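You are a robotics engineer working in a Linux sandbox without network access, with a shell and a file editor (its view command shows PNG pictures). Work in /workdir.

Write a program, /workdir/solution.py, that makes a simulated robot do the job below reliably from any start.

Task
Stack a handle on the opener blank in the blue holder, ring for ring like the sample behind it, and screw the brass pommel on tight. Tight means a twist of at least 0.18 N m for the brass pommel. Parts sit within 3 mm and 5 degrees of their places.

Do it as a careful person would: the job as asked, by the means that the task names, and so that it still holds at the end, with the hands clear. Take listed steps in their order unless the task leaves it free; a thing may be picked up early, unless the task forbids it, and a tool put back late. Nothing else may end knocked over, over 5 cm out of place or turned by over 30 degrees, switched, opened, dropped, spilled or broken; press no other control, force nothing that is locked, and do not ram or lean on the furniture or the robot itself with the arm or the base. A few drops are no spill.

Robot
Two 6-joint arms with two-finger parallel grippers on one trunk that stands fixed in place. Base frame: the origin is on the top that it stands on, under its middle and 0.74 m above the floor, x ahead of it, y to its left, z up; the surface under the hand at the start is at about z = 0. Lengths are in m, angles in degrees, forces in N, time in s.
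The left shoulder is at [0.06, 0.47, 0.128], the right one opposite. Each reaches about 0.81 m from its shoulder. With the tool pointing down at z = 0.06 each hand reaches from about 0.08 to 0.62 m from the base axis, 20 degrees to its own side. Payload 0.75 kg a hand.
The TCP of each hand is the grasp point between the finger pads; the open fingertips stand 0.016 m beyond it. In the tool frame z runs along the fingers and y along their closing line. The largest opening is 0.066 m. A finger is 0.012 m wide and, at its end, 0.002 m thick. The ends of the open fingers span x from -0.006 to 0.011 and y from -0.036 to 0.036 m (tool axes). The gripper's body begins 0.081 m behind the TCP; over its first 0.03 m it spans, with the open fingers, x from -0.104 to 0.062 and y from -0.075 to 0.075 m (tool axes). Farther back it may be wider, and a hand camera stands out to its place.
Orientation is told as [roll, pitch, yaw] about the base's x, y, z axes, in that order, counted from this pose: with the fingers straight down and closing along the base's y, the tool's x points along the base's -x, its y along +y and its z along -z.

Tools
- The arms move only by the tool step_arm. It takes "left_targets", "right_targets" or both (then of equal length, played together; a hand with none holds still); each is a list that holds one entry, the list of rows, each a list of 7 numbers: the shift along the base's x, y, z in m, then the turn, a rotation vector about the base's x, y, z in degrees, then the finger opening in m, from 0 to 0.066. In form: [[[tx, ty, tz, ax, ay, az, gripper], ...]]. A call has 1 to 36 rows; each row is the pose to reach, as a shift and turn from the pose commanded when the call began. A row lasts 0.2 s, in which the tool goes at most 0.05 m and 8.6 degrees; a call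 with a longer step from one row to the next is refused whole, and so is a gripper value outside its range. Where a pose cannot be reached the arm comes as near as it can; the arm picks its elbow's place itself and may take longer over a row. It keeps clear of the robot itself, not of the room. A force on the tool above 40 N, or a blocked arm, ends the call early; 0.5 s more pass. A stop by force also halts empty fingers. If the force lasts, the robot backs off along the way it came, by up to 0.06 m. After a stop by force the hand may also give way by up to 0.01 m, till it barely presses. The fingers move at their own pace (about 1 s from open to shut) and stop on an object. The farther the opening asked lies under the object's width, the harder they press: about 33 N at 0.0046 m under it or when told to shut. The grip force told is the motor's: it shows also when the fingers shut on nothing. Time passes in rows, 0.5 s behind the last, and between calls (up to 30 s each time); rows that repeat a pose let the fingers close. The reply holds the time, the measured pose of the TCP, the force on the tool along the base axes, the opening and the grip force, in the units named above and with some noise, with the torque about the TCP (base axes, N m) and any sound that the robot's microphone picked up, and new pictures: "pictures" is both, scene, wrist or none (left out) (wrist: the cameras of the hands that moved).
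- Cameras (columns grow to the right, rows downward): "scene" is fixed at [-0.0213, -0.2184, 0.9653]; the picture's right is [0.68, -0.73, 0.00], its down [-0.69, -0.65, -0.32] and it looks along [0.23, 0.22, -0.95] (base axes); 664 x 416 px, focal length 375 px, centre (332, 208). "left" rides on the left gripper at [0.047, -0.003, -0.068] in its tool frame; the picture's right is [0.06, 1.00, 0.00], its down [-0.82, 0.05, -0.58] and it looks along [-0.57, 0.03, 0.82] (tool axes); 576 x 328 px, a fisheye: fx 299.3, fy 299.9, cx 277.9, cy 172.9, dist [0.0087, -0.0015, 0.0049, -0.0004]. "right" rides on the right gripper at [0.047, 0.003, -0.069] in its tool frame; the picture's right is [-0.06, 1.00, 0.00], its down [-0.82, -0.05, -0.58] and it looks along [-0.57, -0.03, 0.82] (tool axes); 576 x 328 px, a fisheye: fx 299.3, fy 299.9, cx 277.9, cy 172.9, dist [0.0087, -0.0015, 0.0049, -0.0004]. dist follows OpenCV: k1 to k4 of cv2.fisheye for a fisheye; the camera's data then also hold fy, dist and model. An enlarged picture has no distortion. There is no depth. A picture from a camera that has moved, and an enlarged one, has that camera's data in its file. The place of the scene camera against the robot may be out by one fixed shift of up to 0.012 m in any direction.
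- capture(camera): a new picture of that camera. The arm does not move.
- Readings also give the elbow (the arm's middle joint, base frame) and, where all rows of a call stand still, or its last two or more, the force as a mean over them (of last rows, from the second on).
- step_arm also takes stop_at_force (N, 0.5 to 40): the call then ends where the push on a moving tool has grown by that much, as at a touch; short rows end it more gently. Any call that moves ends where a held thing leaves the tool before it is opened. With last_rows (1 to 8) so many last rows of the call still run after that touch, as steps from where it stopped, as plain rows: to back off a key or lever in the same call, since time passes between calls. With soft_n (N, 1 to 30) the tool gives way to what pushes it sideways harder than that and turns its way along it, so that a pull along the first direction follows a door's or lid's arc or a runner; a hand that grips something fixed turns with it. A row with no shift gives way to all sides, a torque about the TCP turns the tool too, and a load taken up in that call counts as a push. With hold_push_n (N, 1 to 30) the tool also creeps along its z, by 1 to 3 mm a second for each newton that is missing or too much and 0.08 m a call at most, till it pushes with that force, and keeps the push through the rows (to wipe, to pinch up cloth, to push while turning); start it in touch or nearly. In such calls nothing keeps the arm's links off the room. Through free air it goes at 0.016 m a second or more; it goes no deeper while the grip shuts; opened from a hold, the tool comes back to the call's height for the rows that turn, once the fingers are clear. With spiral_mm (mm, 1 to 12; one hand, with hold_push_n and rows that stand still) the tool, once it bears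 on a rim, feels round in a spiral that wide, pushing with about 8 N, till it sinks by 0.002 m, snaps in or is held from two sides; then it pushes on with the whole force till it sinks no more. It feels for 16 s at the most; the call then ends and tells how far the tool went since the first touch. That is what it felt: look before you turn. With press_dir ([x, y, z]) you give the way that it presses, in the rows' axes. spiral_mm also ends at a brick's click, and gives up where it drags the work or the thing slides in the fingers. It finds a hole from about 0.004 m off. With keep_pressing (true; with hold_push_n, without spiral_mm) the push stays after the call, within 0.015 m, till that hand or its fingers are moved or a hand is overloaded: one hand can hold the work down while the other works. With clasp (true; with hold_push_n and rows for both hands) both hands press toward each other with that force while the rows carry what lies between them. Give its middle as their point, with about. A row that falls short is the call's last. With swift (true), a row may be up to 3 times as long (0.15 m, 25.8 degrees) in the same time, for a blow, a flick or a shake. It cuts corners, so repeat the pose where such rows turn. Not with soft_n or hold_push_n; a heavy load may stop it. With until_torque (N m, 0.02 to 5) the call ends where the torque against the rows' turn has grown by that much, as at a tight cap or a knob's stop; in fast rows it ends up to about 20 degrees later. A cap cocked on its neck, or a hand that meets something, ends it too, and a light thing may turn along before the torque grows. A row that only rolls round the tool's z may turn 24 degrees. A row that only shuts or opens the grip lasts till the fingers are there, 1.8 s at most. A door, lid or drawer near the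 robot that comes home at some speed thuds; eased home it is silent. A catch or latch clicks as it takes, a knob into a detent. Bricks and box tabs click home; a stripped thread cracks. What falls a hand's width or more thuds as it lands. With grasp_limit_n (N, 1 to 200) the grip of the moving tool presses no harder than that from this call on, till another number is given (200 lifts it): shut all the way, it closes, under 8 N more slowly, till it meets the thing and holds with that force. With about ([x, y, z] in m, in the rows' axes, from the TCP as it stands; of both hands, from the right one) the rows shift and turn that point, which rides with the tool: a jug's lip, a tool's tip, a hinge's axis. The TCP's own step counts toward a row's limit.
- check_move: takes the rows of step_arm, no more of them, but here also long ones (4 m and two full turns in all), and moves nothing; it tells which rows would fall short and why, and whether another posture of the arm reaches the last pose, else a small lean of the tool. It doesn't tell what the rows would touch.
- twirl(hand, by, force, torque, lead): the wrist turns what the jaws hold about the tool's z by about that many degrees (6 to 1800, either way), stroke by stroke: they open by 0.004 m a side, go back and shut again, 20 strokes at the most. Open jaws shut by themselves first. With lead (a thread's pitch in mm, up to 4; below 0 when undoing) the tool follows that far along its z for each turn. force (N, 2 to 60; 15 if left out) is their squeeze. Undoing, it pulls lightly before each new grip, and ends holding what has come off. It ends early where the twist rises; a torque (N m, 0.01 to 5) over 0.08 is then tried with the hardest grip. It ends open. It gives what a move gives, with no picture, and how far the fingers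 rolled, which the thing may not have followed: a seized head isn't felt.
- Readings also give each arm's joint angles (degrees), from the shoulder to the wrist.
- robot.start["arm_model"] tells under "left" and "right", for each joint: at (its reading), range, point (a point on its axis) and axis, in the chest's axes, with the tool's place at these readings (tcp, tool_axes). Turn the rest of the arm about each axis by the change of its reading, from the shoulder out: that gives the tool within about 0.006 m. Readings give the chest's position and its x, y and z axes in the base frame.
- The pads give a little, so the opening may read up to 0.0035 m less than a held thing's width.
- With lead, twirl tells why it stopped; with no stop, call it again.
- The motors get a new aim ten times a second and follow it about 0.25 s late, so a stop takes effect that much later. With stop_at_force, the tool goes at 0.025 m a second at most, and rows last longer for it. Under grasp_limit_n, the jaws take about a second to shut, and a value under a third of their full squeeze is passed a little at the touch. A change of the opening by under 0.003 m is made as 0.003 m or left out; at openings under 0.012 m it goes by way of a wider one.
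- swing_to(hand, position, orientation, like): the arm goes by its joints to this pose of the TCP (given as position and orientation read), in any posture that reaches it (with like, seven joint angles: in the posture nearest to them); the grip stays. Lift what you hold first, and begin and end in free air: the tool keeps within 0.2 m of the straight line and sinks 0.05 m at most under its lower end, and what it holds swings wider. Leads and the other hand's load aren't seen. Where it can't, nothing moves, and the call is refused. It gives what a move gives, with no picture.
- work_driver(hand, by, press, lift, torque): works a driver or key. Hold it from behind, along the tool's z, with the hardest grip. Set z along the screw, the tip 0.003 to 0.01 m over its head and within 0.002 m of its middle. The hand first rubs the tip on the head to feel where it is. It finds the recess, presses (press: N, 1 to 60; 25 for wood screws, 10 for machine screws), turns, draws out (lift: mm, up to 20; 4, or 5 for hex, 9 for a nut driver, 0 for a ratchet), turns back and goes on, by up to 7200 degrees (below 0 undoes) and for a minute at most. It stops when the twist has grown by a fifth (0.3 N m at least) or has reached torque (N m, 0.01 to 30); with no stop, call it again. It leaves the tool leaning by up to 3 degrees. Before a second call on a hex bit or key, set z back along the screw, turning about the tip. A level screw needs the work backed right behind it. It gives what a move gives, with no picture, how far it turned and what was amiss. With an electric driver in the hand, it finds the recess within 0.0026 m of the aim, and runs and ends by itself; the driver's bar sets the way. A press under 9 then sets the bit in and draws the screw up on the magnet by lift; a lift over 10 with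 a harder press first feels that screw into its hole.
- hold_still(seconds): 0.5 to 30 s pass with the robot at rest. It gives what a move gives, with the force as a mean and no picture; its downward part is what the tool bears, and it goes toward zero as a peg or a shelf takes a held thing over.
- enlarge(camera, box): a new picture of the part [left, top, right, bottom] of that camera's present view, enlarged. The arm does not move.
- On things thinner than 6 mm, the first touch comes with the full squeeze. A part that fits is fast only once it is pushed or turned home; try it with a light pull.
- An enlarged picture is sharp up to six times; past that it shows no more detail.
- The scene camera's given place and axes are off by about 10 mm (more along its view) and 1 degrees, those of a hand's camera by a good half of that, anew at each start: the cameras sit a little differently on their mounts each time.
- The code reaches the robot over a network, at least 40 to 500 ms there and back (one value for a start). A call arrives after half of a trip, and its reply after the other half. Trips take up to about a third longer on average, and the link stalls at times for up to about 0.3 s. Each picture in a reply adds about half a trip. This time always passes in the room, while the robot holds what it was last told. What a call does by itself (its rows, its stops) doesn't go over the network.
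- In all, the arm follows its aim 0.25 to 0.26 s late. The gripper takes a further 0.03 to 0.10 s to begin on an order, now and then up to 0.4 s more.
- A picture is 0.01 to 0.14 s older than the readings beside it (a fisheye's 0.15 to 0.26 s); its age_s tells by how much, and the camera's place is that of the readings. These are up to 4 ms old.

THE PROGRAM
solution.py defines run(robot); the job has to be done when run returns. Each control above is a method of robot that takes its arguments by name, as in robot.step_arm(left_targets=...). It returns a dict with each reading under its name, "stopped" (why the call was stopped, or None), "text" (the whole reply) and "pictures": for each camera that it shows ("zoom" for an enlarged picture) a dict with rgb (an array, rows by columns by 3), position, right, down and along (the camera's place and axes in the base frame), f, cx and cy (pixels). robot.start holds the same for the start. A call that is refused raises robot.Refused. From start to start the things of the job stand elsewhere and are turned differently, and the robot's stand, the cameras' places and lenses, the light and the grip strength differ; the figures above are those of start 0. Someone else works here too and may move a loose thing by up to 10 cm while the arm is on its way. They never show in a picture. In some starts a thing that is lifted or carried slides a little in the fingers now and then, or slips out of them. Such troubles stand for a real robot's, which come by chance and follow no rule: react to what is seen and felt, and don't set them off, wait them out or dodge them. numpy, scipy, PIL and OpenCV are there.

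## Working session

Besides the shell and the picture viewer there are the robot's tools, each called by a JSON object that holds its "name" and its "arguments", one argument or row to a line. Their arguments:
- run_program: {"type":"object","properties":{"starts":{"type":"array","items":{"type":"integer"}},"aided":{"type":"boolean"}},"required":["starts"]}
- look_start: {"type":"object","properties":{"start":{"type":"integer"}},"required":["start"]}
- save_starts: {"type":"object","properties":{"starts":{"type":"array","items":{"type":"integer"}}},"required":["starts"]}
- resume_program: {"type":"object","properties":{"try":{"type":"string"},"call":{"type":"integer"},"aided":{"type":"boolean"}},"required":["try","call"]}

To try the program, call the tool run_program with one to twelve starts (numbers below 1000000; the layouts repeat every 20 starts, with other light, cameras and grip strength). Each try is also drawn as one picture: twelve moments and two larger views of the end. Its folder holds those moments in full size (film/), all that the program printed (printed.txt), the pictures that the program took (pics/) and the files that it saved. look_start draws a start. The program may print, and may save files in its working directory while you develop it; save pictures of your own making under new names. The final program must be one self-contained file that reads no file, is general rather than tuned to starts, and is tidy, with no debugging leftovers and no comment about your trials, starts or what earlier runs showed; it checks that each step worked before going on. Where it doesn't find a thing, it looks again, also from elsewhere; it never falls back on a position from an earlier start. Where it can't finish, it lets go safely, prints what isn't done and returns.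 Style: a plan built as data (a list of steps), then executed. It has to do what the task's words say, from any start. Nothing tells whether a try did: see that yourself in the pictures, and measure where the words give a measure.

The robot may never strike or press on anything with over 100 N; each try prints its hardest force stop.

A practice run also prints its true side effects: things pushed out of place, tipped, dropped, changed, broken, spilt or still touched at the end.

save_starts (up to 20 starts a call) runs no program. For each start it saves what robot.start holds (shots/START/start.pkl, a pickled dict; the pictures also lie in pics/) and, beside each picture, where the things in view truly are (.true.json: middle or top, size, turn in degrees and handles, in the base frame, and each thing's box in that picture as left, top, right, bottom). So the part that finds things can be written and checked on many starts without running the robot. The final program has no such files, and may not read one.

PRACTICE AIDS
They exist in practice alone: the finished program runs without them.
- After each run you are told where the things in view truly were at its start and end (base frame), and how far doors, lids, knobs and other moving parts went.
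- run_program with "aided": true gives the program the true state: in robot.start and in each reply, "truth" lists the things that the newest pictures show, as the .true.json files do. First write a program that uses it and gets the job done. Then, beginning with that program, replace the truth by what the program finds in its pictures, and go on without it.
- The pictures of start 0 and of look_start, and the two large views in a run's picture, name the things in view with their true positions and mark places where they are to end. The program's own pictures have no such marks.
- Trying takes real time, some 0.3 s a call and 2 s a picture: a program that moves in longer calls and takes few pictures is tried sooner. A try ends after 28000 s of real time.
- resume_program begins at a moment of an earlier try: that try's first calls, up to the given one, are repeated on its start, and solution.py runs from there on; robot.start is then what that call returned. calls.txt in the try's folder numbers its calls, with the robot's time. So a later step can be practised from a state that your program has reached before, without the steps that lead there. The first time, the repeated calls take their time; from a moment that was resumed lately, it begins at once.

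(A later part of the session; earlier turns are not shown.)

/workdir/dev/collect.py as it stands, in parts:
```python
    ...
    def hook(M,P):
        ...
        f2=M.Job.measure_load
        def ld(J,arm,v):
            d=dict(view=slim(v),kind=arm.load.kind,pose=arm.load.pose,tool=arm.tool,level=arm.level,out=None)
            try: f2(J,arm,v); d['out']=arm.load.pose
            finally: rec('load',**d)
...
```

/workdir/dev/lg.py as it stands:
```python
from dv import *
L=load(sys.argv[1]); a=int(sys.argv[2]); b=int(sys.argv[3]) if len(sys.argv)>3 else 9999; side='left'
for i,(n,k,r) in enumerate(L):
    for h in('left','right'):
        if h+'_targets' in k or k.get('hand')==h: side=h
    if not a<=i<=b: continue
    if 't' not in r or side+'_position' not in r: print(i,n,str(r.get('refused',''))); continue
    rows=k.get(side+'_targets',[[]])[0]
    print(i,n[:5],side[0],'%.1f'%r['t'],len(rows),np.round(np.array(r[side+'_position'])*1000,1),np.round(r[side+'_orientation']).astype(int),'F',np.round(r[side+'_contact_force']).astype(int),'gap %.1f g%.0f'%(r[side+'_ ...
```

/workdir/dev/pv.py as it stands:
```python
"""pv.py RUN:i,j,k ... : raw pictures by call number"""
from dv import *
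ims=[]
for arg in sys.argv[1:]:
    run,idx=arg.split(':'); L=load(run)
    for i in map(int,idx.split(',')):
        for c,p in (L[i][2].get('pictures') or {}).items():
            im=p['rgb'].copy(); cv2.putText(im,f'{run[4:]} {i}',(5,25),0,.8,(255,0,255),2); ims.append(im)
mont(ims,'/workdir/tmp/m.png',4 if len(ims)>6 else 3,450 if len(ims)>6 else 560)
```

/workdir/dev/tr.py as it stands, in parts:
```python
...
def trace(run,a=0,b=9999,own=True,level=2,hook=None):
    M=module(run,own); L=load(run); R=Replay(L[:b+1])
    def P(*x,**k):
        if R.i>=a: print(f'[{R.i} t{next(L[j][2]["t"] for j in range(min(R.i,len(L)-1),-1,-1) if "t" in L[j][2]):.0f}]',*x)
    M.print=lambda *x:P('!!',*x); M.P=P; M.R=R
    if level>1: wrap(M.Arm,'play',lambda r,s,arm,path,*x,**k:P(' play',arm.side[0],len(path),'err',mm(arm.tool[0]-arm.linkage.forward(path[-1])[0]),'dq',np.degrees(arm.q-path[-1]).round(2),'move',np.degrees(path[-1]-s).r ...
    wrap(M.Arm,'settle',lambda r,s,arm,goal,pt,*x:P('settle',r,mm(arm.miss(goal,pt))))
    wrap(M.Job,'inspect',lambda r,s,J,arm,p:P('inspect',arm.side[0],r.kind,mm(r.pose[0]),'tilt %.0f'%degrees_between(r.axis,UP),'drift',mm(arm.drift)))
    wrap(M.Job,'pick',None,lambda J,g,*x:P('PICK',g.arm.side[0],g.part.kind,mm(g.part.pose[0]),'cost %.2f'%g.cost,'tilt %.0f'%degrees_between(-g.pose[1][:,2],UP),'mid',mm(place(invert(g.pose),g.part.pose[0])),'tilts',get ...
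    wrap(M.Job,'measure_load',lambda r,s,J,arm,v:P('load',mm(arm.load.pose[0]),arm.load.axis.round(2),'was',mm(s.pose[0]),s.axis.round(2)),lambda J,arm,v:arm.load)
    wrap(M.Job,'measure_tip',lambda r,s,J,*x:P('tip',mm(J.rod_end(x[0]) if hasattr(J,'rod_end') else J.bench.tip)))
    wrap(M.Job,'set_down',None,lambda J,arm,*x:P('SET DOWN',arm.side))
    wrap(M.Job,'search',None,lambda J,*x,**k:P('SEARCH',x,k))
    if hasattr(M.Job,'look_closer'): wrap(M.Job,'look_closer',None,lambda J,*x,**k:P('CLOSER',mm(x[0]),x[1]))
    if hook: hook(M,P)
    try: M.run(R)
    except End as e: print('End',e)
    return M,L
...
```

{"name": "run_program", "arguments": {
  "starts": [58,41,42,43,44,45,46,47,48,54,71,40]
}}

```text
start 58: the program ran to its end; ended at 679 s after 357 calls; force stops 0; side effects: none; picture: runs/034_start58/film.png
truly, at the start (base frame, m): brass ferrule middle [0.114, 0.21, 0.023], turned -72.0 degrees; black spacer middle [0.158, -0.181, 0.02], turned -80.0 degrees; red spacer middle [0.077, 0.137, 0.02], turned -72.0 degrees; white spacer middle [0.236, -0.285, 0.02], turned -80.0 degrees; leather washer middle [0.152, 0.283, 0.022], turned -72.0 degrees; leather washer middle [0.179, -0.295, 0.022], turned -80.0 degrees; copper ring middle [0.041, 0.248, 0.02], turned -72.0 degrees; maple sleeve middle [0.122, -0.092, 0.01], turned -1.0 degrees; copper ring middle [0.216, -0.171, 0.02], turned -80.0 degrees; leather washer middle [0.187, 0.172, 0.022], turned -72.0 degrees; leather washer middle [0.273, -0.16, 0.022], turned -80.0 degrees; white spacer middle [0.169, -0.238, 0.02], turned -80.0 degrees; blue spacer middle [0.097, 0.265, 0.02], turned -72.0 degrees; black spacer middle [0.17, 0.228, 0.02], turned -72.0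 degrees; brass pommel middle [0.241, -0.242, 0.018], turned 150.0 degrees; yellow spacer middle [0.293, -0.275, 0.02], turned -80.0 degrees
truly, at the end (base frame, m): brass ferrule middle [0.2, 0.0, 0.082], turned -13.0 degrees; black spacer middle [0.2, 0.0, 0.18], turned -102.0 degrees; red spacer middle [0.2, 0.0, 0.094], turned -10.0 degrees; white spacer middle [0.2, 0.0, 0.17], turned -3.0 degrees; leather washer middle [0.2, 0.0, 0.154], turned -33.0 degrees; leather washer middle [0.2, 0.0, 0.115], turned -82.0 degrees; copper ring middle [0.2, 0.0, 0.147], turned -1.0 degrees; maple sleeve middle [0.2, 0.0, 0.135], turned -31.0 degrees; copper ring middle [0.2, 0.0, 0.122], turned -92.0 degrees; leather washer middle [0.2, 0.0, 0.163], turned -30.0 degrees; leather washer middle [0.2, 0.0, 0.106], turned -82.0 degrees; white spacer middle [0.2, 0.0, 0.099], turned -94.0 degrees; blue spacer middle [0.2, 0.0, 0.175], turned -13.0 degrees; black spacer middle [0.2, 0.0, 0.089], turned -31.0 degrees; brass pommel middle [0.2, 0.0, 0.192], turned -120.0 degrees; yellow spacer middle [0.293, -0.275, 0.02], turned -80.0 degrees
The handle is stacked and its pommel is tight; the wrist read 0.30 N m.

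start 41: the program ran to its end; ended at 491 s after 303 calls; force stops 0; side effects: none; picture: runs/034_start41/film.png
truly, at the start (base frame, m): brass ferrule middle [0.192, 0.234, 0.023], turned -57.0 degrees; black spacer middle [0.011, -0.136, 0.02], turned -84.0 degrees; red spacer middle [0.175, 0.154, 0.02], turned -57.0 degrees; white spacer middle [0.081, -0.246, 0.02], turned -84.0 degrees; leather washer middle [0.209, 0.314, 0.022], turned -57.0 degrees; leather washer middle [0.023, -0.251, 0.022], turned -84.0 degrees; copper ring middle [0.112, 0.251, 0.02], turned -57.0 degrees; maple sleeve middle [0.165, 0.028, 0.01], turned 125.0 degrees; copper ring middle [0.069, -0.13, 0.02], turned -84.0 degrees; leather washer middle [0.272, 0.217, 0.022], turned -57.0 degrees; leather washer middle [0.127, -0.124, 0.022], turned -84.0 degrees; white spacer middle [0.017, -0.194, 0.02], turned -84.0 degrees; blue spacer middle [0.16, 0.283, 0.02], turned -57.0 degrees; black spacer middle [0.241, 0.266, 0.02], turned -57.0 degrees; brass pommel middle [0.075, -0.188, 0.026], turned -84.0 degrees; left ring board middle [0.192, 0.234, 0.011], turned -57.0 degrees
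truly, at the end (base frame, m): brass ferrule middle [0.1, 0.05, 0.082], turned -24.0 degrees; black spacer middle [0.1, 0.05, 0.18], turned -122.0 degrees; red spacer middle [0.1, 0.05, 0.094], turned -22.0 degrees; leather washer middle [0.1, 0.05, 0.154], turned -46.0 degrees; copper ring middle [0.1, 0.05, 0.147], turned -15.0 degrees; maple sleeve middle [0.1, 0.05, 0.134], turned 99.0 degrees; copper ring middle [0.1, 0.05, 0.122], turned -108.0 degrees; leather washer middle [0.1, 0.05, 0.163], turned -39.0 degrees; leather washer middle [0.1, 0.05, 0.106], turned -97.0 degrees; blue spacer middle [0.1, 0.05, 0.175], turned -23.0 degrees; black spacer middle [0.1, 0.05, 0.089], turned -42.0 degrees; brass pommel middle [0.198, -0.015, 0.009], turned -95.0 degrees; opener blank middle [0.1, 0.05, 0.1], turned -90.0 degrees; green spacer middle [0.143, 0.203, 0.02], turned -57.0 degrees; right ring board middle [0.074, -0.191, 0.011], turned -84.0 degrees; left ring board middle [0.192, 0.235, 0.011], turned -57.0 degrees
stack ring 8 (maple sleeve): the maple sleeve isn't where it was
stack ring 8 (maple sleeve): the right arm has no free way
start the pommel on the rod: the right arm has no free way
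start the pommel on the rod: the right arm has no free way
start the pommel on the rod: the right arm has no free way
start the pommel on the rod: the right arm has no free way
start the pommel on the rod: the right arm has no free way
start the pommel on the rod: the right arm has no free way
start the pommel on the rod: the right arm has no free way
start the pommel on the rod: the right arm has no free way
start the pommel on the rod: the right arm has no free way
start the pommel on the rod: the right arm has no free way
start the pommel on the rod: the right arm has no free way
start the pommel on the rod: the right arm has no free way
start the pommel on the rod: the right arm has no free way
start the pommel on the rod: the right arm has no free way
start the pommel on the rod: the right arm has no free way
start the pommel on the rod: the right arm has no free way
start the pommel on the rod: the right arm has no free way
start the pommel on the rod: the right arm has no free way
start the pommel on the rod: the right arm has no free way
start the pommel on the rod: the right arm has no free way
clear the hands: the right arm has no free way
clear the hands: the right arm has no free way
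clear the hands: the right arm has no free way
Not done: start the pommel on the rod; screw the pommel down; tighten the pommel; leave the handle upright; compare the handle with the sample; clear the hands

start 42: the program ran to its end; ended at 551 s after 357 calls; force stops 0; side effects: none; picture: runs/034_start42/film.png
truly, at the start (base frame, m): brass ferrule middle [0.105, 0.188, 0.023], turned -88.0 degrees; black spacer middle [0.104, -0.165, 0.02], turned -89.0 degrees; red spacer middle [0.049, 0.127, 0.02], turned -88.0 degrees; white spacer middle [0.164, -0.28, 0.02], turned -89.0 degrees; leather washer middle [0.161, 0.248, 0.022], turned -88.0 degrees; leather washer middle [0.106, -0.281, 0.022], turned -89.0 degrees; copper ring middle [0.045, 0.243, 0.02], turned -88.0 degrees; maple sleeve middle [0.077, -0.035, 0.01], turned -89.0 degrees; copper ring middle [0.162, -0.164, 0.02], turned -89.0 degrees; leather washer middle [0.165, 0.132, 0.022], turned -88.0 degrees; leather washer middle [0.22, -0.163, 0.022], turned -89.0 degrees; white spacer middle [0.105, -0.223, 0.02], turned -89.0 degrees; blue spacer middle [0.103, 0.245, 0.02], turned -88.0 degrees; black spacer middle [0.163, 0.19, 0.02], turned -88.0 degrees; brass pommel middle [0.167, -0.251, 0.018], turned 70.0 degrees; yellow spacer middle [0.222, -0.279, 0.02], turned -89.0 degrees
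truly, at the end (base frame, m): brass ferrule middle [0.2, 0.0, 0.082], turned -51.0 degrees; black spacer middle [0.2, 0.0, 0.18], turned -122.0 degrees; red spacer middle [0.2, 0.0, 0.094], turned -103.0 degrees; white spacer middle [0.2, 0.0, 0.17], turned -101.0 degrees; leather washer middle [0.2, 0.0, 0.154], turned -50.0 degrees; leather washer middle [0.2, 0.0, 0.106], turned -50.0 degrees; copper ring middle [0.2, 0.0, 0.147], turned -20.0 degrees; maple sleeve middle [0.2, 0.0, 0.135], turned -126.0 degrees; copper ring middle [0.2, 0.0, 0.122], turned -109.0 degrees; leather washer middle [0.2, 0.0, 0.163], turned -161.0 degrees; leather washer middle [0.2, 0.0, 0.115], turned -101.0 degrees; white spacer middle [0.2, 0.0, 0.099], turned -115.0 degrees; blue spacer middle [0.2, 0.0, 0.175], turned -31.0 degrees; black spacer middle [0.2, 0.0, 0.089], turned -44.0 degrees; brass pommel middle [0.2, 0.0, 0.192], turned 136.0 degrees; yellow spacer middle [0.222, -0.28, 0.02], turned -89.0 degrees
stack ring 1 (brass ferrule): the brass ferrule caught on the rod's end
The handle is stacked and its pommel is tight; the wrist read 0.30 N m.

start 43: the program ran to its end; ended at 64 s after 31 calls; force stops 0; side effects: none; picture: runs/034_start43/film.png
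truly, at the start (base frame, m): brass ferrule middle [0.221, 0.128, 0.023], turned -68.0 degrees; black spacer middle [0.248, -0.211, 0.02], turned -112.0 degrees; red spacer middle [0.188, 0.052, 0.02], turned -68.0 degrees; white spacer middle [0.258, -0.34, 0.02], turned -112.0 degrees; leather washer middle [0.253, 0.203, 0.022], turned -68.0 degrees; leather washer middle [0.205, -0.319, 0.022], turned -112.0 degrees; copper ring middle [0.145, 0.16, 0.02], turned -68.0 degrees; maple sleeve middle [0.297, -0.022, 0.01], turned 79.0 degrees; copper ring middle [0.302, -0.233, 0.02], turned -112.0 degrees; leather washer middle [0.296, 0.095, 0.022], turned -68.0 degrees; leather washer middle [0.356, -0.254, 0.022], turned -112.0 degrees; white spacer middle [0.226, -0.265, 0.02], turned -112.0 degrees; blue spacer middle [0.199, 0.182, 0.02], turned -68.0 degrees; black spacer middle [0.275, 0.149, 0.02], turned -68.0 degrees; brass pommel middle [0.254, -0.387, 0.009], turned 82.0 degrees; opener blank middle [0.3, -0.1, 0.1], turned -90.0 degrees
truly, at the end (base frame, m): brass ferrule middle [0.221, 0.128, 0.023], turned -68.0 degrees; black spacer middle [0.248, -0.211, 0.02], turned -112.0 degrees; red spacer middle [0.188, 0.052, 0.02], turned -68.0 degrees; white spacer middle [0.258, -0.34, 0.02], turned -112.0 degrees; leather washer middle [0.253, 0.203, 0.022], turned -68.0 degrees; leather washer middle [0.205, -0.319, 0.022], turned -112.0 degrees; copper ring middle [0.145, 0.16, 0.02], turned -68.0 degrees; maple sleeve middle [0.297, -0.022, 0.01], turned 79.0 degrees; copper ring middle [0.302, -0.233, 0.02], turned -112.0 degrees; leather washer middle [0.296, 0.095, 0.022], turned -68.0 degrees; leather washer middle [0.356, -0.254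, 0.022], turned -112.0 degrees; white spacer middle [0.226, -0.265, 0.02], turned -112.0 degrees; blue spacer middle [0.199, 0.182, 0.02], turned -68.0 degrees; black spacer middle [0.275, 0.149, 0.02], turned -68.0 degrees; brass pommel middle [0.254, -0.387, 0.009], turned 82.0 degrees; yellow spacer middle [0.312, -0.362, 0.02], turned -112.0 degrees
look over the right board: the right hand's camera doesn't find its board or the holder
look over the right board: the right hand's camera doesn't find its board or the holder
look over the right board: the right hand's camera doesn't find its board or the holder
Not done: look over the right board; read the sample; stack the rings; screw the pommel on

start 44: the program ran to its end; ended at 620 s after 378 calls; force stops 0; side effects: none; picture: runs/034_start44/film.png
truly, at the start (base frame, m): brass ferrule middle [0.299, 0.268, 0.023], turned -55.0 degrees; black spacer middle [0.213, -0.143, 0.02], turned -70.0 degrees; red spacer middle [0.285, 0.187, 0.02], turned -55.0 degrees; white spacer middle [0.308, -0.232, 0.02], turned -70.0 degrees; leather washer middle [0.313, 0.349, 0.022], turned -55.0 degrees; leather washer middle [0.254, -0.252, 0.022], turned -70.0 degrees; copper ring middle [0.218, 0.282, 0.02], turned -55.0 degrees; maple sleeve middle [0.46, 0.147, 0.01], turned 1.0 degrees; copper ring middle [0.268, -0.123, 0.02], turned -70.0 degrees; leather washer middle [0.38, 0.254, 0.022], turned -55.0 degrees; leather washer middle [0.322, -0.103, 0.022], turned -70.0 degrees; white spacer middle [0.233, -0.198, 0.02], turned -70.0 degrees; blue spacer middle [0.266, 0.315, 0.02], turned -55.0 degrees; black spacer middle [0.347, 0.302, 0.02], turned -55.0 degrees; brass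 pommel middle [0.308, -0.259, 0.018], turned 18.0 degrees; yellow spacer middle [0.362, -0.212, 0.02], turned -70.0 degrees
truly, at the end (base frame, m): brass ferrule middle [0.3, 0.05, 0.082], turned -27.0 degrees; black spacer middle [0.3, 0.05, 0.18], turned -90.0 degrees; red spacer middle [0.3, 0.05, 0.094], turned -10.0 degrees; white spacer middle [0.3, 0.05, 0.17], turned 70.0 degrees; leather washer middle [0.3, 0.05, 0.115], turned -45.0 degrees; leather washer middle [0.3, 0.05, 0.106], turned 3.0 degrees; copper ring middle [0.3, 0.05, 0.122], turned -13.0 degrees; maple sleeve middle [0.3, 0.05, 0.135], turned 32.0 degrees; copper ring middle [0.3, 0.05, 0.147], turned -88.0 degrees; leather washer middle [0.3, 0.05, 0.163], turned -6.0 degrees; leather washer middle [0.3, 0.05, 0.154], turned -84.0 degrees; white spacer middle [0.3, 0.05, 0.099], turned -81.0 degrees; blue spacer middle [0.3, 0.05, 0.175], turned -29.0 degrees; black spacer middle [0.3, 0.05, 0.089], turned -30.0 degrees; brass pommel middle [0.3, 0.05, 0.192], turned -167.0 degrees; left ring board middle [0.297, 0.269, 0.011], turned -54.0 degrees
The handle is stacked and its pommel is tight; the wrist read 0.29 N m.

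start 45: the program ran to its end; ended at 546 s after 346 calls; force stops 0; side effects: none; picture: runs/034_start45/film.png
truly, at the start (base frame, m): brass ferrule middle [0.3, 0.21, 0.023], turned -95.0 degrees; black spacer middle [0.194, -0.187, 0.02], turned -59.0 degrees; red spacer middle [0.237, 0.157, 0.02], turned -95.0 degrees; white spacer middle [0.303, -0.257, 0.02], turned -59.0 degrees; leather washer middle [0.363, 0.263, 0.022], turned -95.0 degrees; leather washer middle [0.253, -0.287, 0.022], turned -59.0 degrees; copper ring middle [0.247, 0.272, 0.02], turned -95.0 degrees; maple sleeve middle [0.32, -0.017, 0.01], turned -174.0 degrees; copper ring middle [0.244, -0.158, 0.02], turned -59.0 degrees; leather washer middle [0.353, 0.147, 0.022], turned -95.0 degrees; leather washer middle [0.294, -0.128, 0.022], turned -59.0 degrees; white spacer middle [0.224, -0.237, 0.02], turned -59.0 degrees; blue spacer middle [0.305, 0.268, 0.02], turned -95.0 degrees; black spacer middle [0.358, 0.205, 0.02], turned -95.0 degrees; brass pommel middle [0.276, -0.185, 0.018], turned 122.0 degrees; green spacer middle [0.242, 0.215, 0.02], turned -95.0 degrees
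truly, at the end (base frame, m): brass ferrule middle [0.25, 0.0, 0.082], turned -67.0 degrees; black spacer middle [0.25, 0.0, 0.18], turned -84.0 degrees; red spacer middle [0.25, 0.0, 0.094], turned -49.0 degrees; white spacer middle [0.25, 0.0, 0.17], turned 14.0 degrees; leather washer middle [0.25, 0.0, 0.115], turned -76.0 degrees; leather washer middle [0.25, 0.0, 0.106], turned 12.0 degrees; copper ring middle [0.25, 0.0, 0.122], turned -70.0 degrees; maple sleeve middle [0.25, 0.0, 0.135], turned 134.0 degrees; copper ring middle [0.25, 0.0, 0.147], turned -76.0 degrees; leather washer middle [0.25, 0.0, 0.163], turned -67.0 degrees; leather washer middle [0.25, 0.0, 0.154], turned -71.0 degrees; white spacer middle [0.25, 0.0, 0.099], turned -67.0 degrees; blue spacer middle [0.25, 0.0, 0.175], turned -71.0 degrees; black spacer middle [0.25, 0.0, 0.089], turned -70.0 degrees; brass pommel middle [0.25, 0.0, 0.192], turned -142.0 degrees; yellow spacer middle [0.353, -0.229, 0.02], turned -60.0 degrees
The handle is stacked and its pommel is tight; the wrist read 0.30 N m.

start 46: the program ran to its end; ended at 617 s after 347 calls; force stops 0; side effects: none; picture: runs/034_start46/film.png
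truly, at the start (base frame, m): brass ferrule middle [0.165, 0.173, 0.023], turned -100.0 degrees; black spacer middle [0.117, -0.127, 0.02], turned -120.0 degrees; red spacer middle [0.097, 0.127, 0.02], turned -100.0 degrees; white spacer middle [0.109, -0.256, 0.02], turned -120.0 degrees; leather washer middle [0.232, 0.22, 0.022], turned -100.0 degrees; leather washer middle [0.059, -0.227, 0.022], turned -120.0 degrees; copper ring middle [0.118, 0.241, 0.02], turned -100.0 degrees; maple sleeve middle [0.342, -0.193, 0.01], turned 171.0 degrees; copper ring middle [0.167, -0.156, 0.02], turned -120.0 degrees; leather washer middle [0.211, 0.106, 0.022], turned -100.0 degrees; leather washer middle [0.217, -0.185, 0.022], turned -120.0 degrees; white spacer middle [0.088, -0.177, 0.02], turned -120.0 degrees; blue spacer middle [0.175, 0.23, 0.02], turned -100.0 degrees; black spacer middle [0.222, 0.163, 0.02], turned -100.0 degrees; brass pommel middle [0.153, -0.191, 0.022], turned 121.0 degrees; yellow spacer middle [0.16, -0.285, 0.02], turned -120.0 degrees
truly, at the end (base frame, m): brass ferrule middle [0.2, -0.049, 0.082], turned -55.0 degrees; black spacer middle [0.2, -0.05, 0.18], turned -152.0 degrees; red spacer middle [0.2, -0.05, 0.094], turned -42.0 degrees; white spacer middle [0.2, -0.05, 0.17], turned -148.0 degrees; leather washer middle [0.2, -0.05, 0.154], turned -73.0 degrees; leather washer middle [0.2, -0.05, 0.106], turned -163.0 degrees; copper ring middle [0.2, -0.05, 0.147], turned -47.0 degrees; maple sleeve middle [0.2, -0.05, 0.135], turned -101.0 degrees; copper ring middle [0.2, -0.05, 0.122], turned -71.0 degrees; leather washer middle [0.2, -0.049, 0.163], turned -36.0 degrees; leather washer middle [0.2, -0.05, 0.115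], turned -133.0 degrees; white spacer middle [0.2, -0.05, 0.099], turned -155.0 degrees; blue spacer middle [0.2, -0.049, 0.175], turned -65.0 degrees; black spacer middle [0.2, -0.05, 0.089], turned -63.0 degrees; brass pommel middle [0.2, -0.05, 0.192], turned -100.0 degrees; yellow spacer middle [0.16, -0.287, 0.02], turned -120.0 degrees
The handle is stacked and its pommel is tight; the wrist read 0.29 N m.

start 47: the program ran to its end; ended at 744 s after 423 calls; force stops 0; side effects: none; picture: runs/034_start47/film.png
truly, at the start (base frame, m): brass ferrule middle [0.123, 0.253, 0.023], turned -71.0 degrees; black spacer middle [0.108, -0.114, 0.02], turned -60.0 degrees; red spacer middle [0.087, 0.179, 0.02], turned -71.0 degrees; white spacer middle [0.216, -0.186, 0.02], turned -60.0 degrees; leather washer middle [0.159, 0.326, 0.022], turned -71.0 degrees; leather washer middle [0.165, -0.215, 0.022], turned -60.0 degrees; copper ring middle [0.049, 0.289, 0.02], turned -71.0 degrees; maple sleeve middle [0.319, 0.198, 0.01], turned -10.0 degrees; copper ring middle [0.158, -0.085, 0.02], turned -60.0 degrees; leather washer middle [0.197, 0.217, 0.022], turned -71.0 degrees; leather washer middle [0.208, -0.056, 0.022], turned -60.0 degrees; white spacer middle [0.137, -0.164, 0.02], turned -60.0 degrees; blue spacer middle [0.104, 0.308, 0.02], turned -71.0 degrees; black spacer middle [0.178, 0.272, 0.02], turned -71.0 degrees; brass pommel middle [0.237, -0.223, 0.009], turned -119.0 degrees; opener blank middle [0.15, 0.1, 0.1], turned -90.0 degrees
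truly, at the end (base frame, m): brass ferrule middle [0.15, 0.1, 0.082], turned -20.0 degrees; black spacer middle [0.15, 0.099, 0.18], turned -83.0 degrees; red spacer middle [0.15, 0.1, 0.094], turned -13.0 degrees; white spacer middle [0.15, 0.1, 0.17], turned -64.0 degrees; leather washer middle [0.15, 0.1, 0.154], turned -107.0 degrees; leather washer middle [0.15, 0.1, 0.106], turned -70.0 degrees; copper ring middle [0.15, 0.1, 0.147], turned -65.0 degrees; maple sleeve middle [0.15, 0.1, 0.135], turned 9.0 degrees; copper ring middle [0.15, 0.1, 0.122], turned -72.0 degrees; leather washer middle [0.15, 0.1, 0.163], turned -1.0 degrees; leather washer middle [0.15, 0.1, 0.115], turned -71.0 degrees; white spacer middle [0.15, 0.1, 0.099], turned -73.0 degrees; blue spacer middle [0.15, 0.1, 0.175], turned -142.0 degrees; black spacer middle [0.15, 0.1, 0.089], turned -48.0 degrees; brass pommel middle [0.15, 0.1, 0.192], turned 68.0 degrees; left ring board middle [0.123, 0.258, 0.011], turned -71.0 degrees
tighten the pommel: the twist rose to only 0.23 N m
The handle is stacked and its pommel is tight; the wrist read 0.30 N m.

start 48: the program ran to its end; ended at 595 s after 361 calls; force stops 0; side effects: none; picture: runs/034_start48/film.png
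truly, at the start (base frame, m): brass ferrule middle [0.147, 0.163, 0.023], turned -91.0 degrees; black spacer middle [0.132, -0.189, 0.02], turned -60.0 degrees; red spacer middle [0.088, 0.106, 0.02], turned -91.0 degrees; white spacer middle [0.24, -0.261, 0.02], turned -60.0 degrees; leather washer middle [0.206, 0.22, 0.022], turned -91.0 degrees; leather washer middle [0.189, -0.29, 0.022], turned -60.0 degrees; copper ring middle [0.09, 0.222, 0.02], turned -91.0 degrees; maple sleeve middle [0.302, 0.069, 0.01], turned 54.0 degrees; copper ring middle [0.182, -0.16, 0.02], turned -60.0 degrees; leather washer middle [0.204, 0.104, 0.022], turned -91.0 degrees; leather washer middle [0.233, -0.132, 0.022], turned -60.0 degrees; white spacer middle [0.161, -0.239, 0.02], turned -60.0 degrees; blue spacer middle [0.148, 0.221, 0.02], turned -91.0 degrees; black spacer middle [0.205, 0.162, 0.02], turned -91.0 degrees; brass pommel middle [0.27, -0.293, 0.009], turned -152.0 degrees; left ring board middle [0.147, 0.163, 0.011], turned -91.0 degrees
truly, at the end (base frame, m): brass ferrule middle [0.15, 0.0, 0.082], turned -50.0 degrees; black spacer middle [0.15, 0.0, 0.18], turned -81.0 degrees; red spacer middle [0.15, 0.0, 0.094], turned -38.0 degrees; white spacer middle [0.15, 0.0, 0.17], turned 16.0 degrees; leather washer middle [0.15, 0.0, 0.154], turned -65.0 degrees; leather washer middle [0.15, 0.0, 0.115], turned -61.0 degrees; copper ring middle [0.15, 0.0, 0.147], turned -42.0 degrees; maple sleeve middle [0.15, 0.0, 0.135], turned 80.0 degrees; copper ring middle [0.15, 0.0, 0.122], turned -72.0 degrees; leather washer middle [0.15, 0.0, 0.163], turned -108.0 degrees; leather washer middle [0.15, 0.0, 0.106], turned -69.0 degrees; white spacer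 middle [0.15, 0.0, 0.099], turned -69.0 degrees; blue spacer middle [0.15, 0.0, 0.175], turned -58.0 degrees; black spacer middle [0.15, 0.0, 0.089], turned -52.0 degrees; brass pommel middle [0.15, 0.0, 0.192], turned 75.0 degrees; yellow spacer middle [0.289, -0.234, 0.02], turned -60.0 degrees
The handle is stacked and its pommel is tight; the wrist read 0.30 N m.

start 54: the program ran to its end; ended at 680 s after 397 calls; force stops 0; side effects: none; picture: runs/034_start54/film.png
truly, at the start (base frame, m): brass ferrule middle [0.176, 0.236, 0.023], turned -53.0 degrees; black spacer middle [0.175, -0.118, 0.02], turned -76.0 degrees; red spacer middle [0.165, 0.155, 0.02], turned -53.0 degrees; white spacer middle [0.26, -0.216, 0.02], turned -76.0 degrees; leather washer middle [0.187, 0.317, 0.022], turned -53.0 degrees; leather washer middle [0.203, -0.23, 0.022], turned -76.0 degrees; copper ring middle [0.095, 0.247, 0.02], turned -53.0 degrees; maple sleeve middle [0.418, 0.128, 0.01], turned 51.0 degrees; copper ring middle [0.231, -0.104, 0.02], turned -76.0 degrees; leather washer middle [0.257, 0.225, 0.022], turned -53.0 degrees; leather washer middle [0.287, -0.089, 0.022], turned -76.0 degrees; white spacer middle [0.189, -0.174, 0.02], turned -76.0 degrees; blue spacer middle [0.141, 0.282, 0.02], turned -53.0 degrees; black spacer middle [0.222, 0.271, 0.02], turned -53.0 degrees; brass pommel middle [0.243, -0.141, 0.022], turned 83.0 degrees; left ring board middle [0.176, 0.236, 0.011], turned -53.0 degrees
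truly, at the end (base frame, m): brass ferrule middle [0.25, 0.05, 0.082], turned -8.0 degrees; black spacer middle [0.25, 0.05, 0.18], turned -100.0 degrees; red spacer middle [0.25, 0.05, 0.094], turned 5.0 degrees; white spacer middle [0.25, 0.05, 0.17], turned -8.0 degrees; leather washer middle [0.25, 0.05, 0.115], turned -13.0 degrees; leather washer middle [0.25, 0.05, 0.106], turned -85.0 degrees; copper ring middle [0.25, 0.05, 0.122], turned 18.0 degrees; maple sleeve middle [0.25, 0.05, 0.135], turned 79.0 degrees; copper ring middle [0.25, 0.05, 0.147], turned -109.0 degrees; leather washer middle [0.25, 0.05, 0.163], turned 28.0 degrees; leather washer middle [0.25, 0.05, 0.154], turned -83.0 degrees; white spacer middle [0.25, 0.05, 0.099], turned -94.0 degrees; blue spacer middle [0.25, 0.05, 0.175], turned -1.0 degrees; black spacer middle [0.25, 0.05, 0.089], turned -12.0 degrees; brass pommel middle [0.25, 0.05, 0.192], turned -71.0 degrees; left ring board middle [0.176, 0.237, 0.011], turned -53.0 degrees
stack ring 8 (maple sleeve): the maple sleeve isn't where it was
The handle is stacked and its pommel is tight; the wrist read 0.29 N m.

start 71: the program ran to its end; ended at 575 s after 375 calls; force stops 0; side effects: none; picture: runs/034_start71/film.png
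truly, at the start (base frame, m): brass ferrule middle [0.4, 0.111, 0.023], turned -108.0 degrees; black spacer middle [0.309, -0.179, 0.02], turned -96.0 degrees; red spacer middle [0.327, 0.074, 0.02], turned -108.0 degrees; white spacer middle [0.354, -0.3, 0.02], turned -96.0 degrees; leather washer middle [0.473, 0.148, 0.022], turned -108.0 degrees; leather washer middle [0.296, -0.294, 0.022], turned -96.0 degrees; copper ring middle [0.363, 0.184, 0.02], turned -108.0 degrees; maple sleeve middle [0.254, -0.091, 0.01], turned -74.0 degrees; copper ring middle [0.366, -0.185, 0.02], turned -96.0 degrees; leather washer middle [0.438, 0.038, 0.022], turned -108.0 degrees; leather washer middle [0.424, -0.191, 0.022], turned -96.0 degrees; white spacer middle [0.303, -0.236, 0.02], turned -96.0 degrees; blue spacer middle [0.418, 0.166, 0.02], turned -108.0 degrees; black spacer middle [0.455, 0.093, 0.02], turned -108.0 degrees; brass pommel middle [0.36, -0.243, 0.026], turned -96.0 degrees; opener blank middle [0.3, -0.05, 0.1], turned -90.0 degrees
truly, at the end (base frame, m): brass ferrule middle [0.3, -0.05, 0.082], turned -77.0 degrees; black spacer middle [0.3, -0.049, 0.089], turned -31.0 degrees; red spacer middle [0.3, -0.05, 0.094], turned -66.0 degrees; white spacer middle [0.3, -0.05, 0.17], turned -16.0 degrees; leather washer middle [0.3, -0.049, 0.154], turned -85.0 degrees; leather washer middle [0.3, -0.05, 0.106], turned -22.0 degrees; copper ring middle [0.3, -0.049, 0.147], turned -79.0 degrees; maple sleeve middle [0.3, -0.05, 0.135], turned -37.0 degrees; copper ring middle [0.3, -0.05, 0.122], turned -30.0 degrees; leather washer middle [0.3, -0.05, 0.163], turned -76.0 degrees; leather washer middle [0.3, -0.05, 0.115], turned -107.0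 degrees; white spacer middle [0.3, -0.05, 0.099], turned -30.0 degrees; blue spacer middle [0.3, -0.05, 0.175], turned -92.0 degrees; black spacer middle [0.3, -0.05, 0.18], turned -78.0 degrees; brass pommel middle [0.3, -0.05, 0.192], turned -16.0 degrees; yellow spacer middle [0.411, -0.307, 0.02], turned -96.0 degrees
stack ring 7 (copper ring): the copper ring doesn't show on the stack
start the pommel on the rod: the brass pommel caught on the rod's end
The handle is stacked and its pommel is tight; the wrist read 0.28 N m.

start 40: the program ran to its end; ended at 584 s after 366 calls; force stops 0; side effects: none; picture: runs/034_start40/film.png
truly, at the start (base frame, m): brass ferrule middle [0.398, 0.182, 0.023], turned -57.0 degrees; black spacer middle [0.1, -0.171, 0.02], turned -80.0 degrees; red spacer middle [0.381, 0.102, 0.02], turned -57.0 degrees; white spacer middle [0.177, -0.275, 0.02], turned -80.0 degrees; leather washer middle [0.416, 0.262, 0.022], turned -57.0 degrees; leather washer middle [0.12, -0.285, 0.022], turned -80.0 degrees; copper ring middle [0.318, 0.2, 0.02], turned -57.0 degrees; maple sleeve middle [0.263, -0.173, 0.01], turned 102.0 degrees; copper ring middle [0.157, -0.161, 0.02], turned -80.0 degrees; leather washer middle [0.478, 0.164, 0.022], turned -57.0 degrees; leather washer middle [0.214, -0.151, 0.022], turned -80.0 degrees; white spacer middle [0.11, -0.228, 0.02], turned -80.0 degrees; blue spacer middle [0.367, 0.231, 0.02], turned -57.0 degrees; black spacer middle [0.447, 0.213, 0.02], turned -57.0 degrees; brass pommel middle [0.155, -0.233, 0.022], turned 95.0 degrees; opener blank middle [0.25, 0.0, 0.1], turned -90.0 degrees
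truly, at the end (base frame, m): brass ferrule middle [0.25, 0.0, 0.082], turned -37.0 degrees; black spacer middle [0.25, 0.0, 0.089], turned -112.0 degrees; red spacer middle [0.25, 0.0, 0.094], turned -30.0 degrees; white spacer middle [0.25, 0.0, 0.17], turned -89.0 degrees; leather washer middle [0.25, 0.0, 0.154], turned -40.0 degrees; leather washer middle [0.25, 0.0, 0.115], turned -108.0 degrees; copper ring middle [0.25, 0.0, 0.147], turned -34.0 degrees; maple sleeve middle [0.25, 0.0, 0.135], turned 128.0 degrees; copper ring middle [0.25, 0.0, 0.122], turned -108.0 degrees; leather washer middle [0.25, 0.0, 0.163], turned -30.0 degrees; leather washer middle [0.25, 0.0, 0.106], turned -98.0 degrees; white spacer middle [0.25, 0.0, 0.099], turned -41.0 degrees; blue spacer middle [0.25, 0.0, 0.175], turned -36.0 degrees; black spacer middle [0.25, 0.0, 0.18], turned -35.0 degrees; brass pommel middle [0.25, 0.0, 0.192], turned -64.0 degrees; yellow spacer middle [0.234, -0.265, 0.02], turned -80.0 degrees
The handle is stacked and its pommel is tight; the wrist read 0.32 N m.
```

```bash
cd /workdir/dev; export OMP_NUM_THREADS=1; (python3 collect.py 034_start58 034_start42 034_start44 034_start45 034_start46 034_start47 034_start48 034_start54 034_start71 034_start40 034_start41 034_start43 > ../tmp/c.txt 2>&1 &); python3 tr.py 034_start41 285 303 2 | cut -c1-200 | head -30; python3 lg.py 034_start43 1 31 | cut -c1-120; python3 pv.py 034_start43:1,11,13,15,17,19,21
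```

```text
1 swing l 1.5 0 [298.2 190.3 271.2] [0 0 0] F [ 2 -1  1] gap 66.0 g0  []
2 swing r 2.5 0 [279.2 -80.  303.7] [-1  0  0] F [2 3 2] gap 66.0 g0  []
3 step_ l 5.2 10 [277.7 467.4 307.1] [0 0 0] F [ 5 -1  5] gap 66.0 g0  []
4 step_ r 8.5 13 [ 281.3 -469.4  307.9] [0 0 0] F [6 0 5] gap 66.0 g0  []
5 capture 
6 step_ l 13.3 18 [242.9 261.4 284. ] [  0   0 -97] F [ 5 -5  4] gap 66.0 g0  []
7 enlarge 
8 step_ l 17.5 10 [246.   63.1 259.7] [  2 -11 -66] F [-3  7 -4] gap 66.0 g0  []
9 enlarge 
10 step_ l 20.5 9 [149.4 154.4 198.8] [  0  -3 -31] F [ 2 -7  1] gap 66.0 g0  []
11 enlarge 
12 step_ l 24.9 12 [279.3 469.2 308.9] [0 0 0] F [ 1 -1 -4] gap 66.0 g0  []
13 step_ r 27.8 11 [ 172.8 -270.1  275.3] [0 0 4] F [0 0 4] gap 66.0 g0  []
14 enlarge 
15 step_ r 30.9 10 [ 176.3 -351.5  310.8] [ 0  0 40] F [ 0  1 -4] gap 66.0 g0  []
16 enlarge 
17 step_ r 35.0 15 [ 297.7 -399.   274.8] [ 0  0 99] F [-5  0 -4] gap 66.0 g0  []
18 enlarge 
19 step_ r 40.0 20 [ 171.2 -269.3  275.1] [0 0 5] F [4 5 2] gap 66.0 g0  []
20 enlarge 
21 step_ r 43.3 10 [ 175.7 -351.2  310.7] [ 0  0 40] F [ 1  1 -3] gap 66.0 g0  []
22 enlarge 
23 step_ r 47.4 15 [ 296.8 -398.7  275.3] [ 0  0 99] F [-6 -1 -5] gap 66.0 g0  []
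24 enlarge 
25 step_ r 52.5 20 [ 170.4 -270.   274.5] [0 0 5] F [4 5 4] gap 66.0 g0  []
26 enlarge 
27 step_ r 55.6 10 [ 176.4 -350.1  310.7] [ 0  0 39] F [ 1  1 -5] gap 66.0 g0  []
28 enlarge 
29 step_ r 59.7 15 [ 296.8 -399.7  275. ] [  0   0 100] F [-6  0 -4] gap 66.0 g0  []
30 enlarge 
31 step_ r 63.9 16 [ 280.  -470.6  308.2] [0 0 0] F [ 1  0 -4] gap 66.0 g0  []Traceback (most recent call last):
  File "/workdir/dev/tr.py", line 38, in <module>
    A=sys.argv[2:]; trace(sys.argv[1],int(A[0]) if A else 0,int(A[1]) if A[1:] else 9999,level=int(A[2]) if A[2:] else 2)
                    ~~~~~^^^^^^^^^^^^^^^^^^^^^^^^^^^^^^^^^^^^^^^^^^^^^^^^^^^^^^^^^^^^^^^^^^^^^^^^^^^^^^^^^^^^^^^^^^^^^^^^
  File "/workdir/dev/tr.py", line 34, in trace
    try: M.run(R)
         ~~~~~^^^
  File "/workdir/runs/034_start41/solution.py", line 2237, in run
    undone = execute(job, building_plan(job))
  File "/workdir/runs/034_start41/solution.py", line 2228, in execute
    return [step.aim for step in dropwhile(lambda step: attempt(job, step), plan)]
                                 ~~~~~~~~~^^^^^^^^^^^^^^^^^^^^^^^^^^^^^^^^^^^^^^^
  File "/workdir/runs/034_start41/solution.py", line 2228, in <lambda>
    return [step.aim for step in dropwhile(lambda step: attempt(job, step), plan)]
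                                                        ~~~~~~~^^^^^^^^^^^
  File "/workdir/runs/034_start41/solution.py", line 2216, in attempt
    step.action(*step.arguments)
    ~~~~~~~~~~~^^^^^^^^^^^^^^^^^
  File "/workdir/runs/034_start41/solution.py", line 2021, in stack
    self.enter(arm, 0.006)
    ~~~~~~~~~~^^^^^^^^^^^^
  File "/workdir/runs/034_start41/solution.py", line 1973, in enter
    self.measure_load(arm, arm.look(place(arm.tool, load.pose[0]), 90), trusted=True)
    ~~~~~~~~~~~~~~~~~^^^^^^^^^^^^^^^^^^^^^^^^^^^^^^^^^^^^^^^^^^^^^^^^^^^^^^^^^^^^^^^^
  File "/workdir/dev/tr.py", line 14, in g
    s=before and before(*a,**k)
                 ~~~~~~^^^^^^^^
TypeError: trace.<locals>.<lambda>() got an unexpected keyword argument 'trusted'
```

```bash
cd /workdir/dev; pkill -f collect.py; sed -i "s/lambda r,s,J,arm,v:P('load'/lambda r,s,J,arm,v,**k:P('load'/; s/lambda J,arm,v:arm.load)/lambda J,arm,v,**k:arm.load)/" tr.py; sed -i "s/def ld(J,arm,v):/def ld(J,arm,v,**k):/; s/try: f2(J,arm,v);/try: f2(J,arm,v,**k);/" collect.py; export OMP_NUM_THREADS=1; (python3 collect.py 034_start58 034_start42 034_start44 034_start45 034_start46 034_start47 034_start48 034_start54 034_start71 034_start40 034_start41 034_start43 > ../tmp/c.txt 2>&1 &); python3 pv.py 034_start43:5,7,9,11,14,16,18; python3 tr.py 034_start41 280 303 2 | cut -c1-200 | head -36
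```

```text
[281 t455]  play r 5 err [ 0.2 -0.5 -1.6] dq [-0.1   0.21  0.12  0.26 -0.11 -0.62] move [ 0.   -4.19 -2.26 -3.37  5.94  4.22]
[282 t459]  play r 13 err [ 1.3  0.2 -1.1] dq [-0.18  0.03  0.17  0.14 -0.22 -0.46] move [ -6.89  24.64 -67.4  -15.82  36.22  41.76]
[283 t459] load [ 4.6  0.4 10.9] [-0.33 -0.01 -0.94] was [ 4.4 -0.  10.6] [-0.34 -0.   -0.94]
[283 t459] tip [ 93.4  52.9 190.6]
[284 t461]  play r 6 err [ 0.4  0.2 -0.6] dq [ 0.05  0.08 -0.03 -0.25 -0.02 -0.18] move [ 0.17 -1.95  5.05 -0.64 -2.68  0.18]
[284 t461] settle True [ 0.5  0.2 -0.6]
[285 t463]  play r 5 err [0.9 0.1 0.8] dq [-0.06  0.05 -0.23 -0.12  0.19 -0.08] move [-0.05 -0.12  2.09  0.31 -1.99 -0.02]
[286 t463] load [ 4.6  0.4 10.9] [-0.33 -0.01 -0.94] was [ 4.6  0.4 10.9] [-0.33 -0.01 -0.94]
[287 t464]  play r 3 err [ 0.7 -0.3  0.9] dq [-0.1   0.   -0.2   0.03  0.27 -0.07] move [ 0.11 -0.04  0.51 -0.02 -0.48  0.07]
[290 t467]  play r 4 err [ 0.3  0.7 -0.3] dq [-0.06  0.14 -0.13  0.08 -0.01 -0.02] move [-1.38 -7.07  8.19  0.5  -0.97 -1.58]
[290 t467] PICK r brass pommel [  68.2 -184.2   26. ] cost 0.00 tilt 20 mid [4. 0. 5.] tilts (0, -20, -40, -55, 20, 26, 32, 38, 45, 54, 63, 130, -130)
[291 t470]  play r 10 err [ 0.1  0.8 -0.4] dq [ 0.13  0.13  0.02 -0.4  -0.31  0.44] move [  5.44 -30.79  66.18  -6.02 -36.86  19.56]
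[292 t470] inspect r brass pommel [  68.2 -184.2   26. ] tilt 0 drift [ 1.5 -2.9 -0.4]
[293 t474]  play r 8 err [ 0.7  0.3 -0.1] dq [-0.16  0.24 -0.25  0.05  0.29 -0.14] move [ -0.38  28.27 -32.68   0.31  44.58  -0.66]
[294 t474] inspect r brass pommel [  68.2 -184.2   26. ] tilt 0 drift [ 1.4 -2.9 -3.5]
[295 t476]  play r 6 err [ 0.4  0.6 -0.2] dq [-0.01  0.37 -0.4  -0.11  0.44  0.04] move [ 0.17  1.72  5.32 -0.05 -7.32  0.16]
[295 t476] settle True [ 0.4  0.5 -0.1]
[296 t477]  play r 1 err [ 0.5 -0.9 -0.5] dq [-0.02 -0.02  0.18 -0.12 -0.1   0.04] move [ 0.01 -0.    0.4   0.11 -0.64 -0.04]
[298 t480]  play r 5 err [-0.1  0.1 -1.2] dq [-0.02  0.38 -0.17  0.08  0.14 -0.28] move [ 0.   -3.53 -1.91  0.01  5.44 -0.02]
[298 t480] SET DOWN right
[299 t485]  play r 18 err [-1.  -0.7 -1.4] dq [ 0.05 -0.04  0.39  0.12 -0.2   0.04] move [-14.11  36.5  -59.88   0.11  23.03   0.46]
[300 t486]  play r 5 err [ 0.6 -1.1 -0.8] dq [-0.15  0.    0.21  0.12 -0.01  0.04] move [-0.05  1.52  1.52 -0.12 -3.19 -0.04]
[301 t488]  play r 5 err [ 1.2 -1.8  3.6] dq [-0.12 -0.35  0.03 -0.17  0.6  -0.16] move [ 0.15  0.56  0.31 -0.12 -1.06 -0.04]
[303 t491]  play r 6 err [ 1.1 -1.1 -1.3] dq [-0.11  0.04  0.22 -0.11 -0.05 -0.22] move [-0.02  1.48 -9.22 -0.    7.74  0.02]
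[303 t491] PICK l brass pommel [194.1 -11.2   9. ] cost 0.72 tilt 0 mid [ 1.5  0.  10. ] tilts [0]
[303 t491] !! start the pommel on the rod: the right arm has no free way
[303 t491] PICK l brass pommel [194.1 -11.2   9. ] cost 1.08 tilt 0 mid [ 1.5  0.  10. ] tilts [0]
[303 t491] !! start the pommel on the rod: the right arm has no free way
[303 t491] PICK l brass pommel [194.1 -11.2   9. ] cost 1.44 tilt 0 mid [ 1.5  0.  10. ] tilts [0]
[303 t491] !! start the pommel on the rod: the right arm has no free way
[303 t491] PICK l brass pommel [194.1 -11.2   9. ] cost 1.44 tilt 0 mid [ 1.5  0.  10. ] tilts [0]
[303 t491] !! start the pommel on the rod: the right arm has no free way
[303 t491] PICK l brass pommel [194.1 -11.2   9. ] cost 1.80 tilt 0 mid [ 1.5  0.  10. ] tilts [0]
[303 t491] !! start the pommel on the rod: the right arm has no free way
[303 t491] PICK l brass pommel [194.1 -11.2   9. ] cost 1.80 tilt 0 mid [ 1.5  0.  10. ] tilts [0]
[303 t491] !! start the pommel on the rod: the right arm has no free way
```

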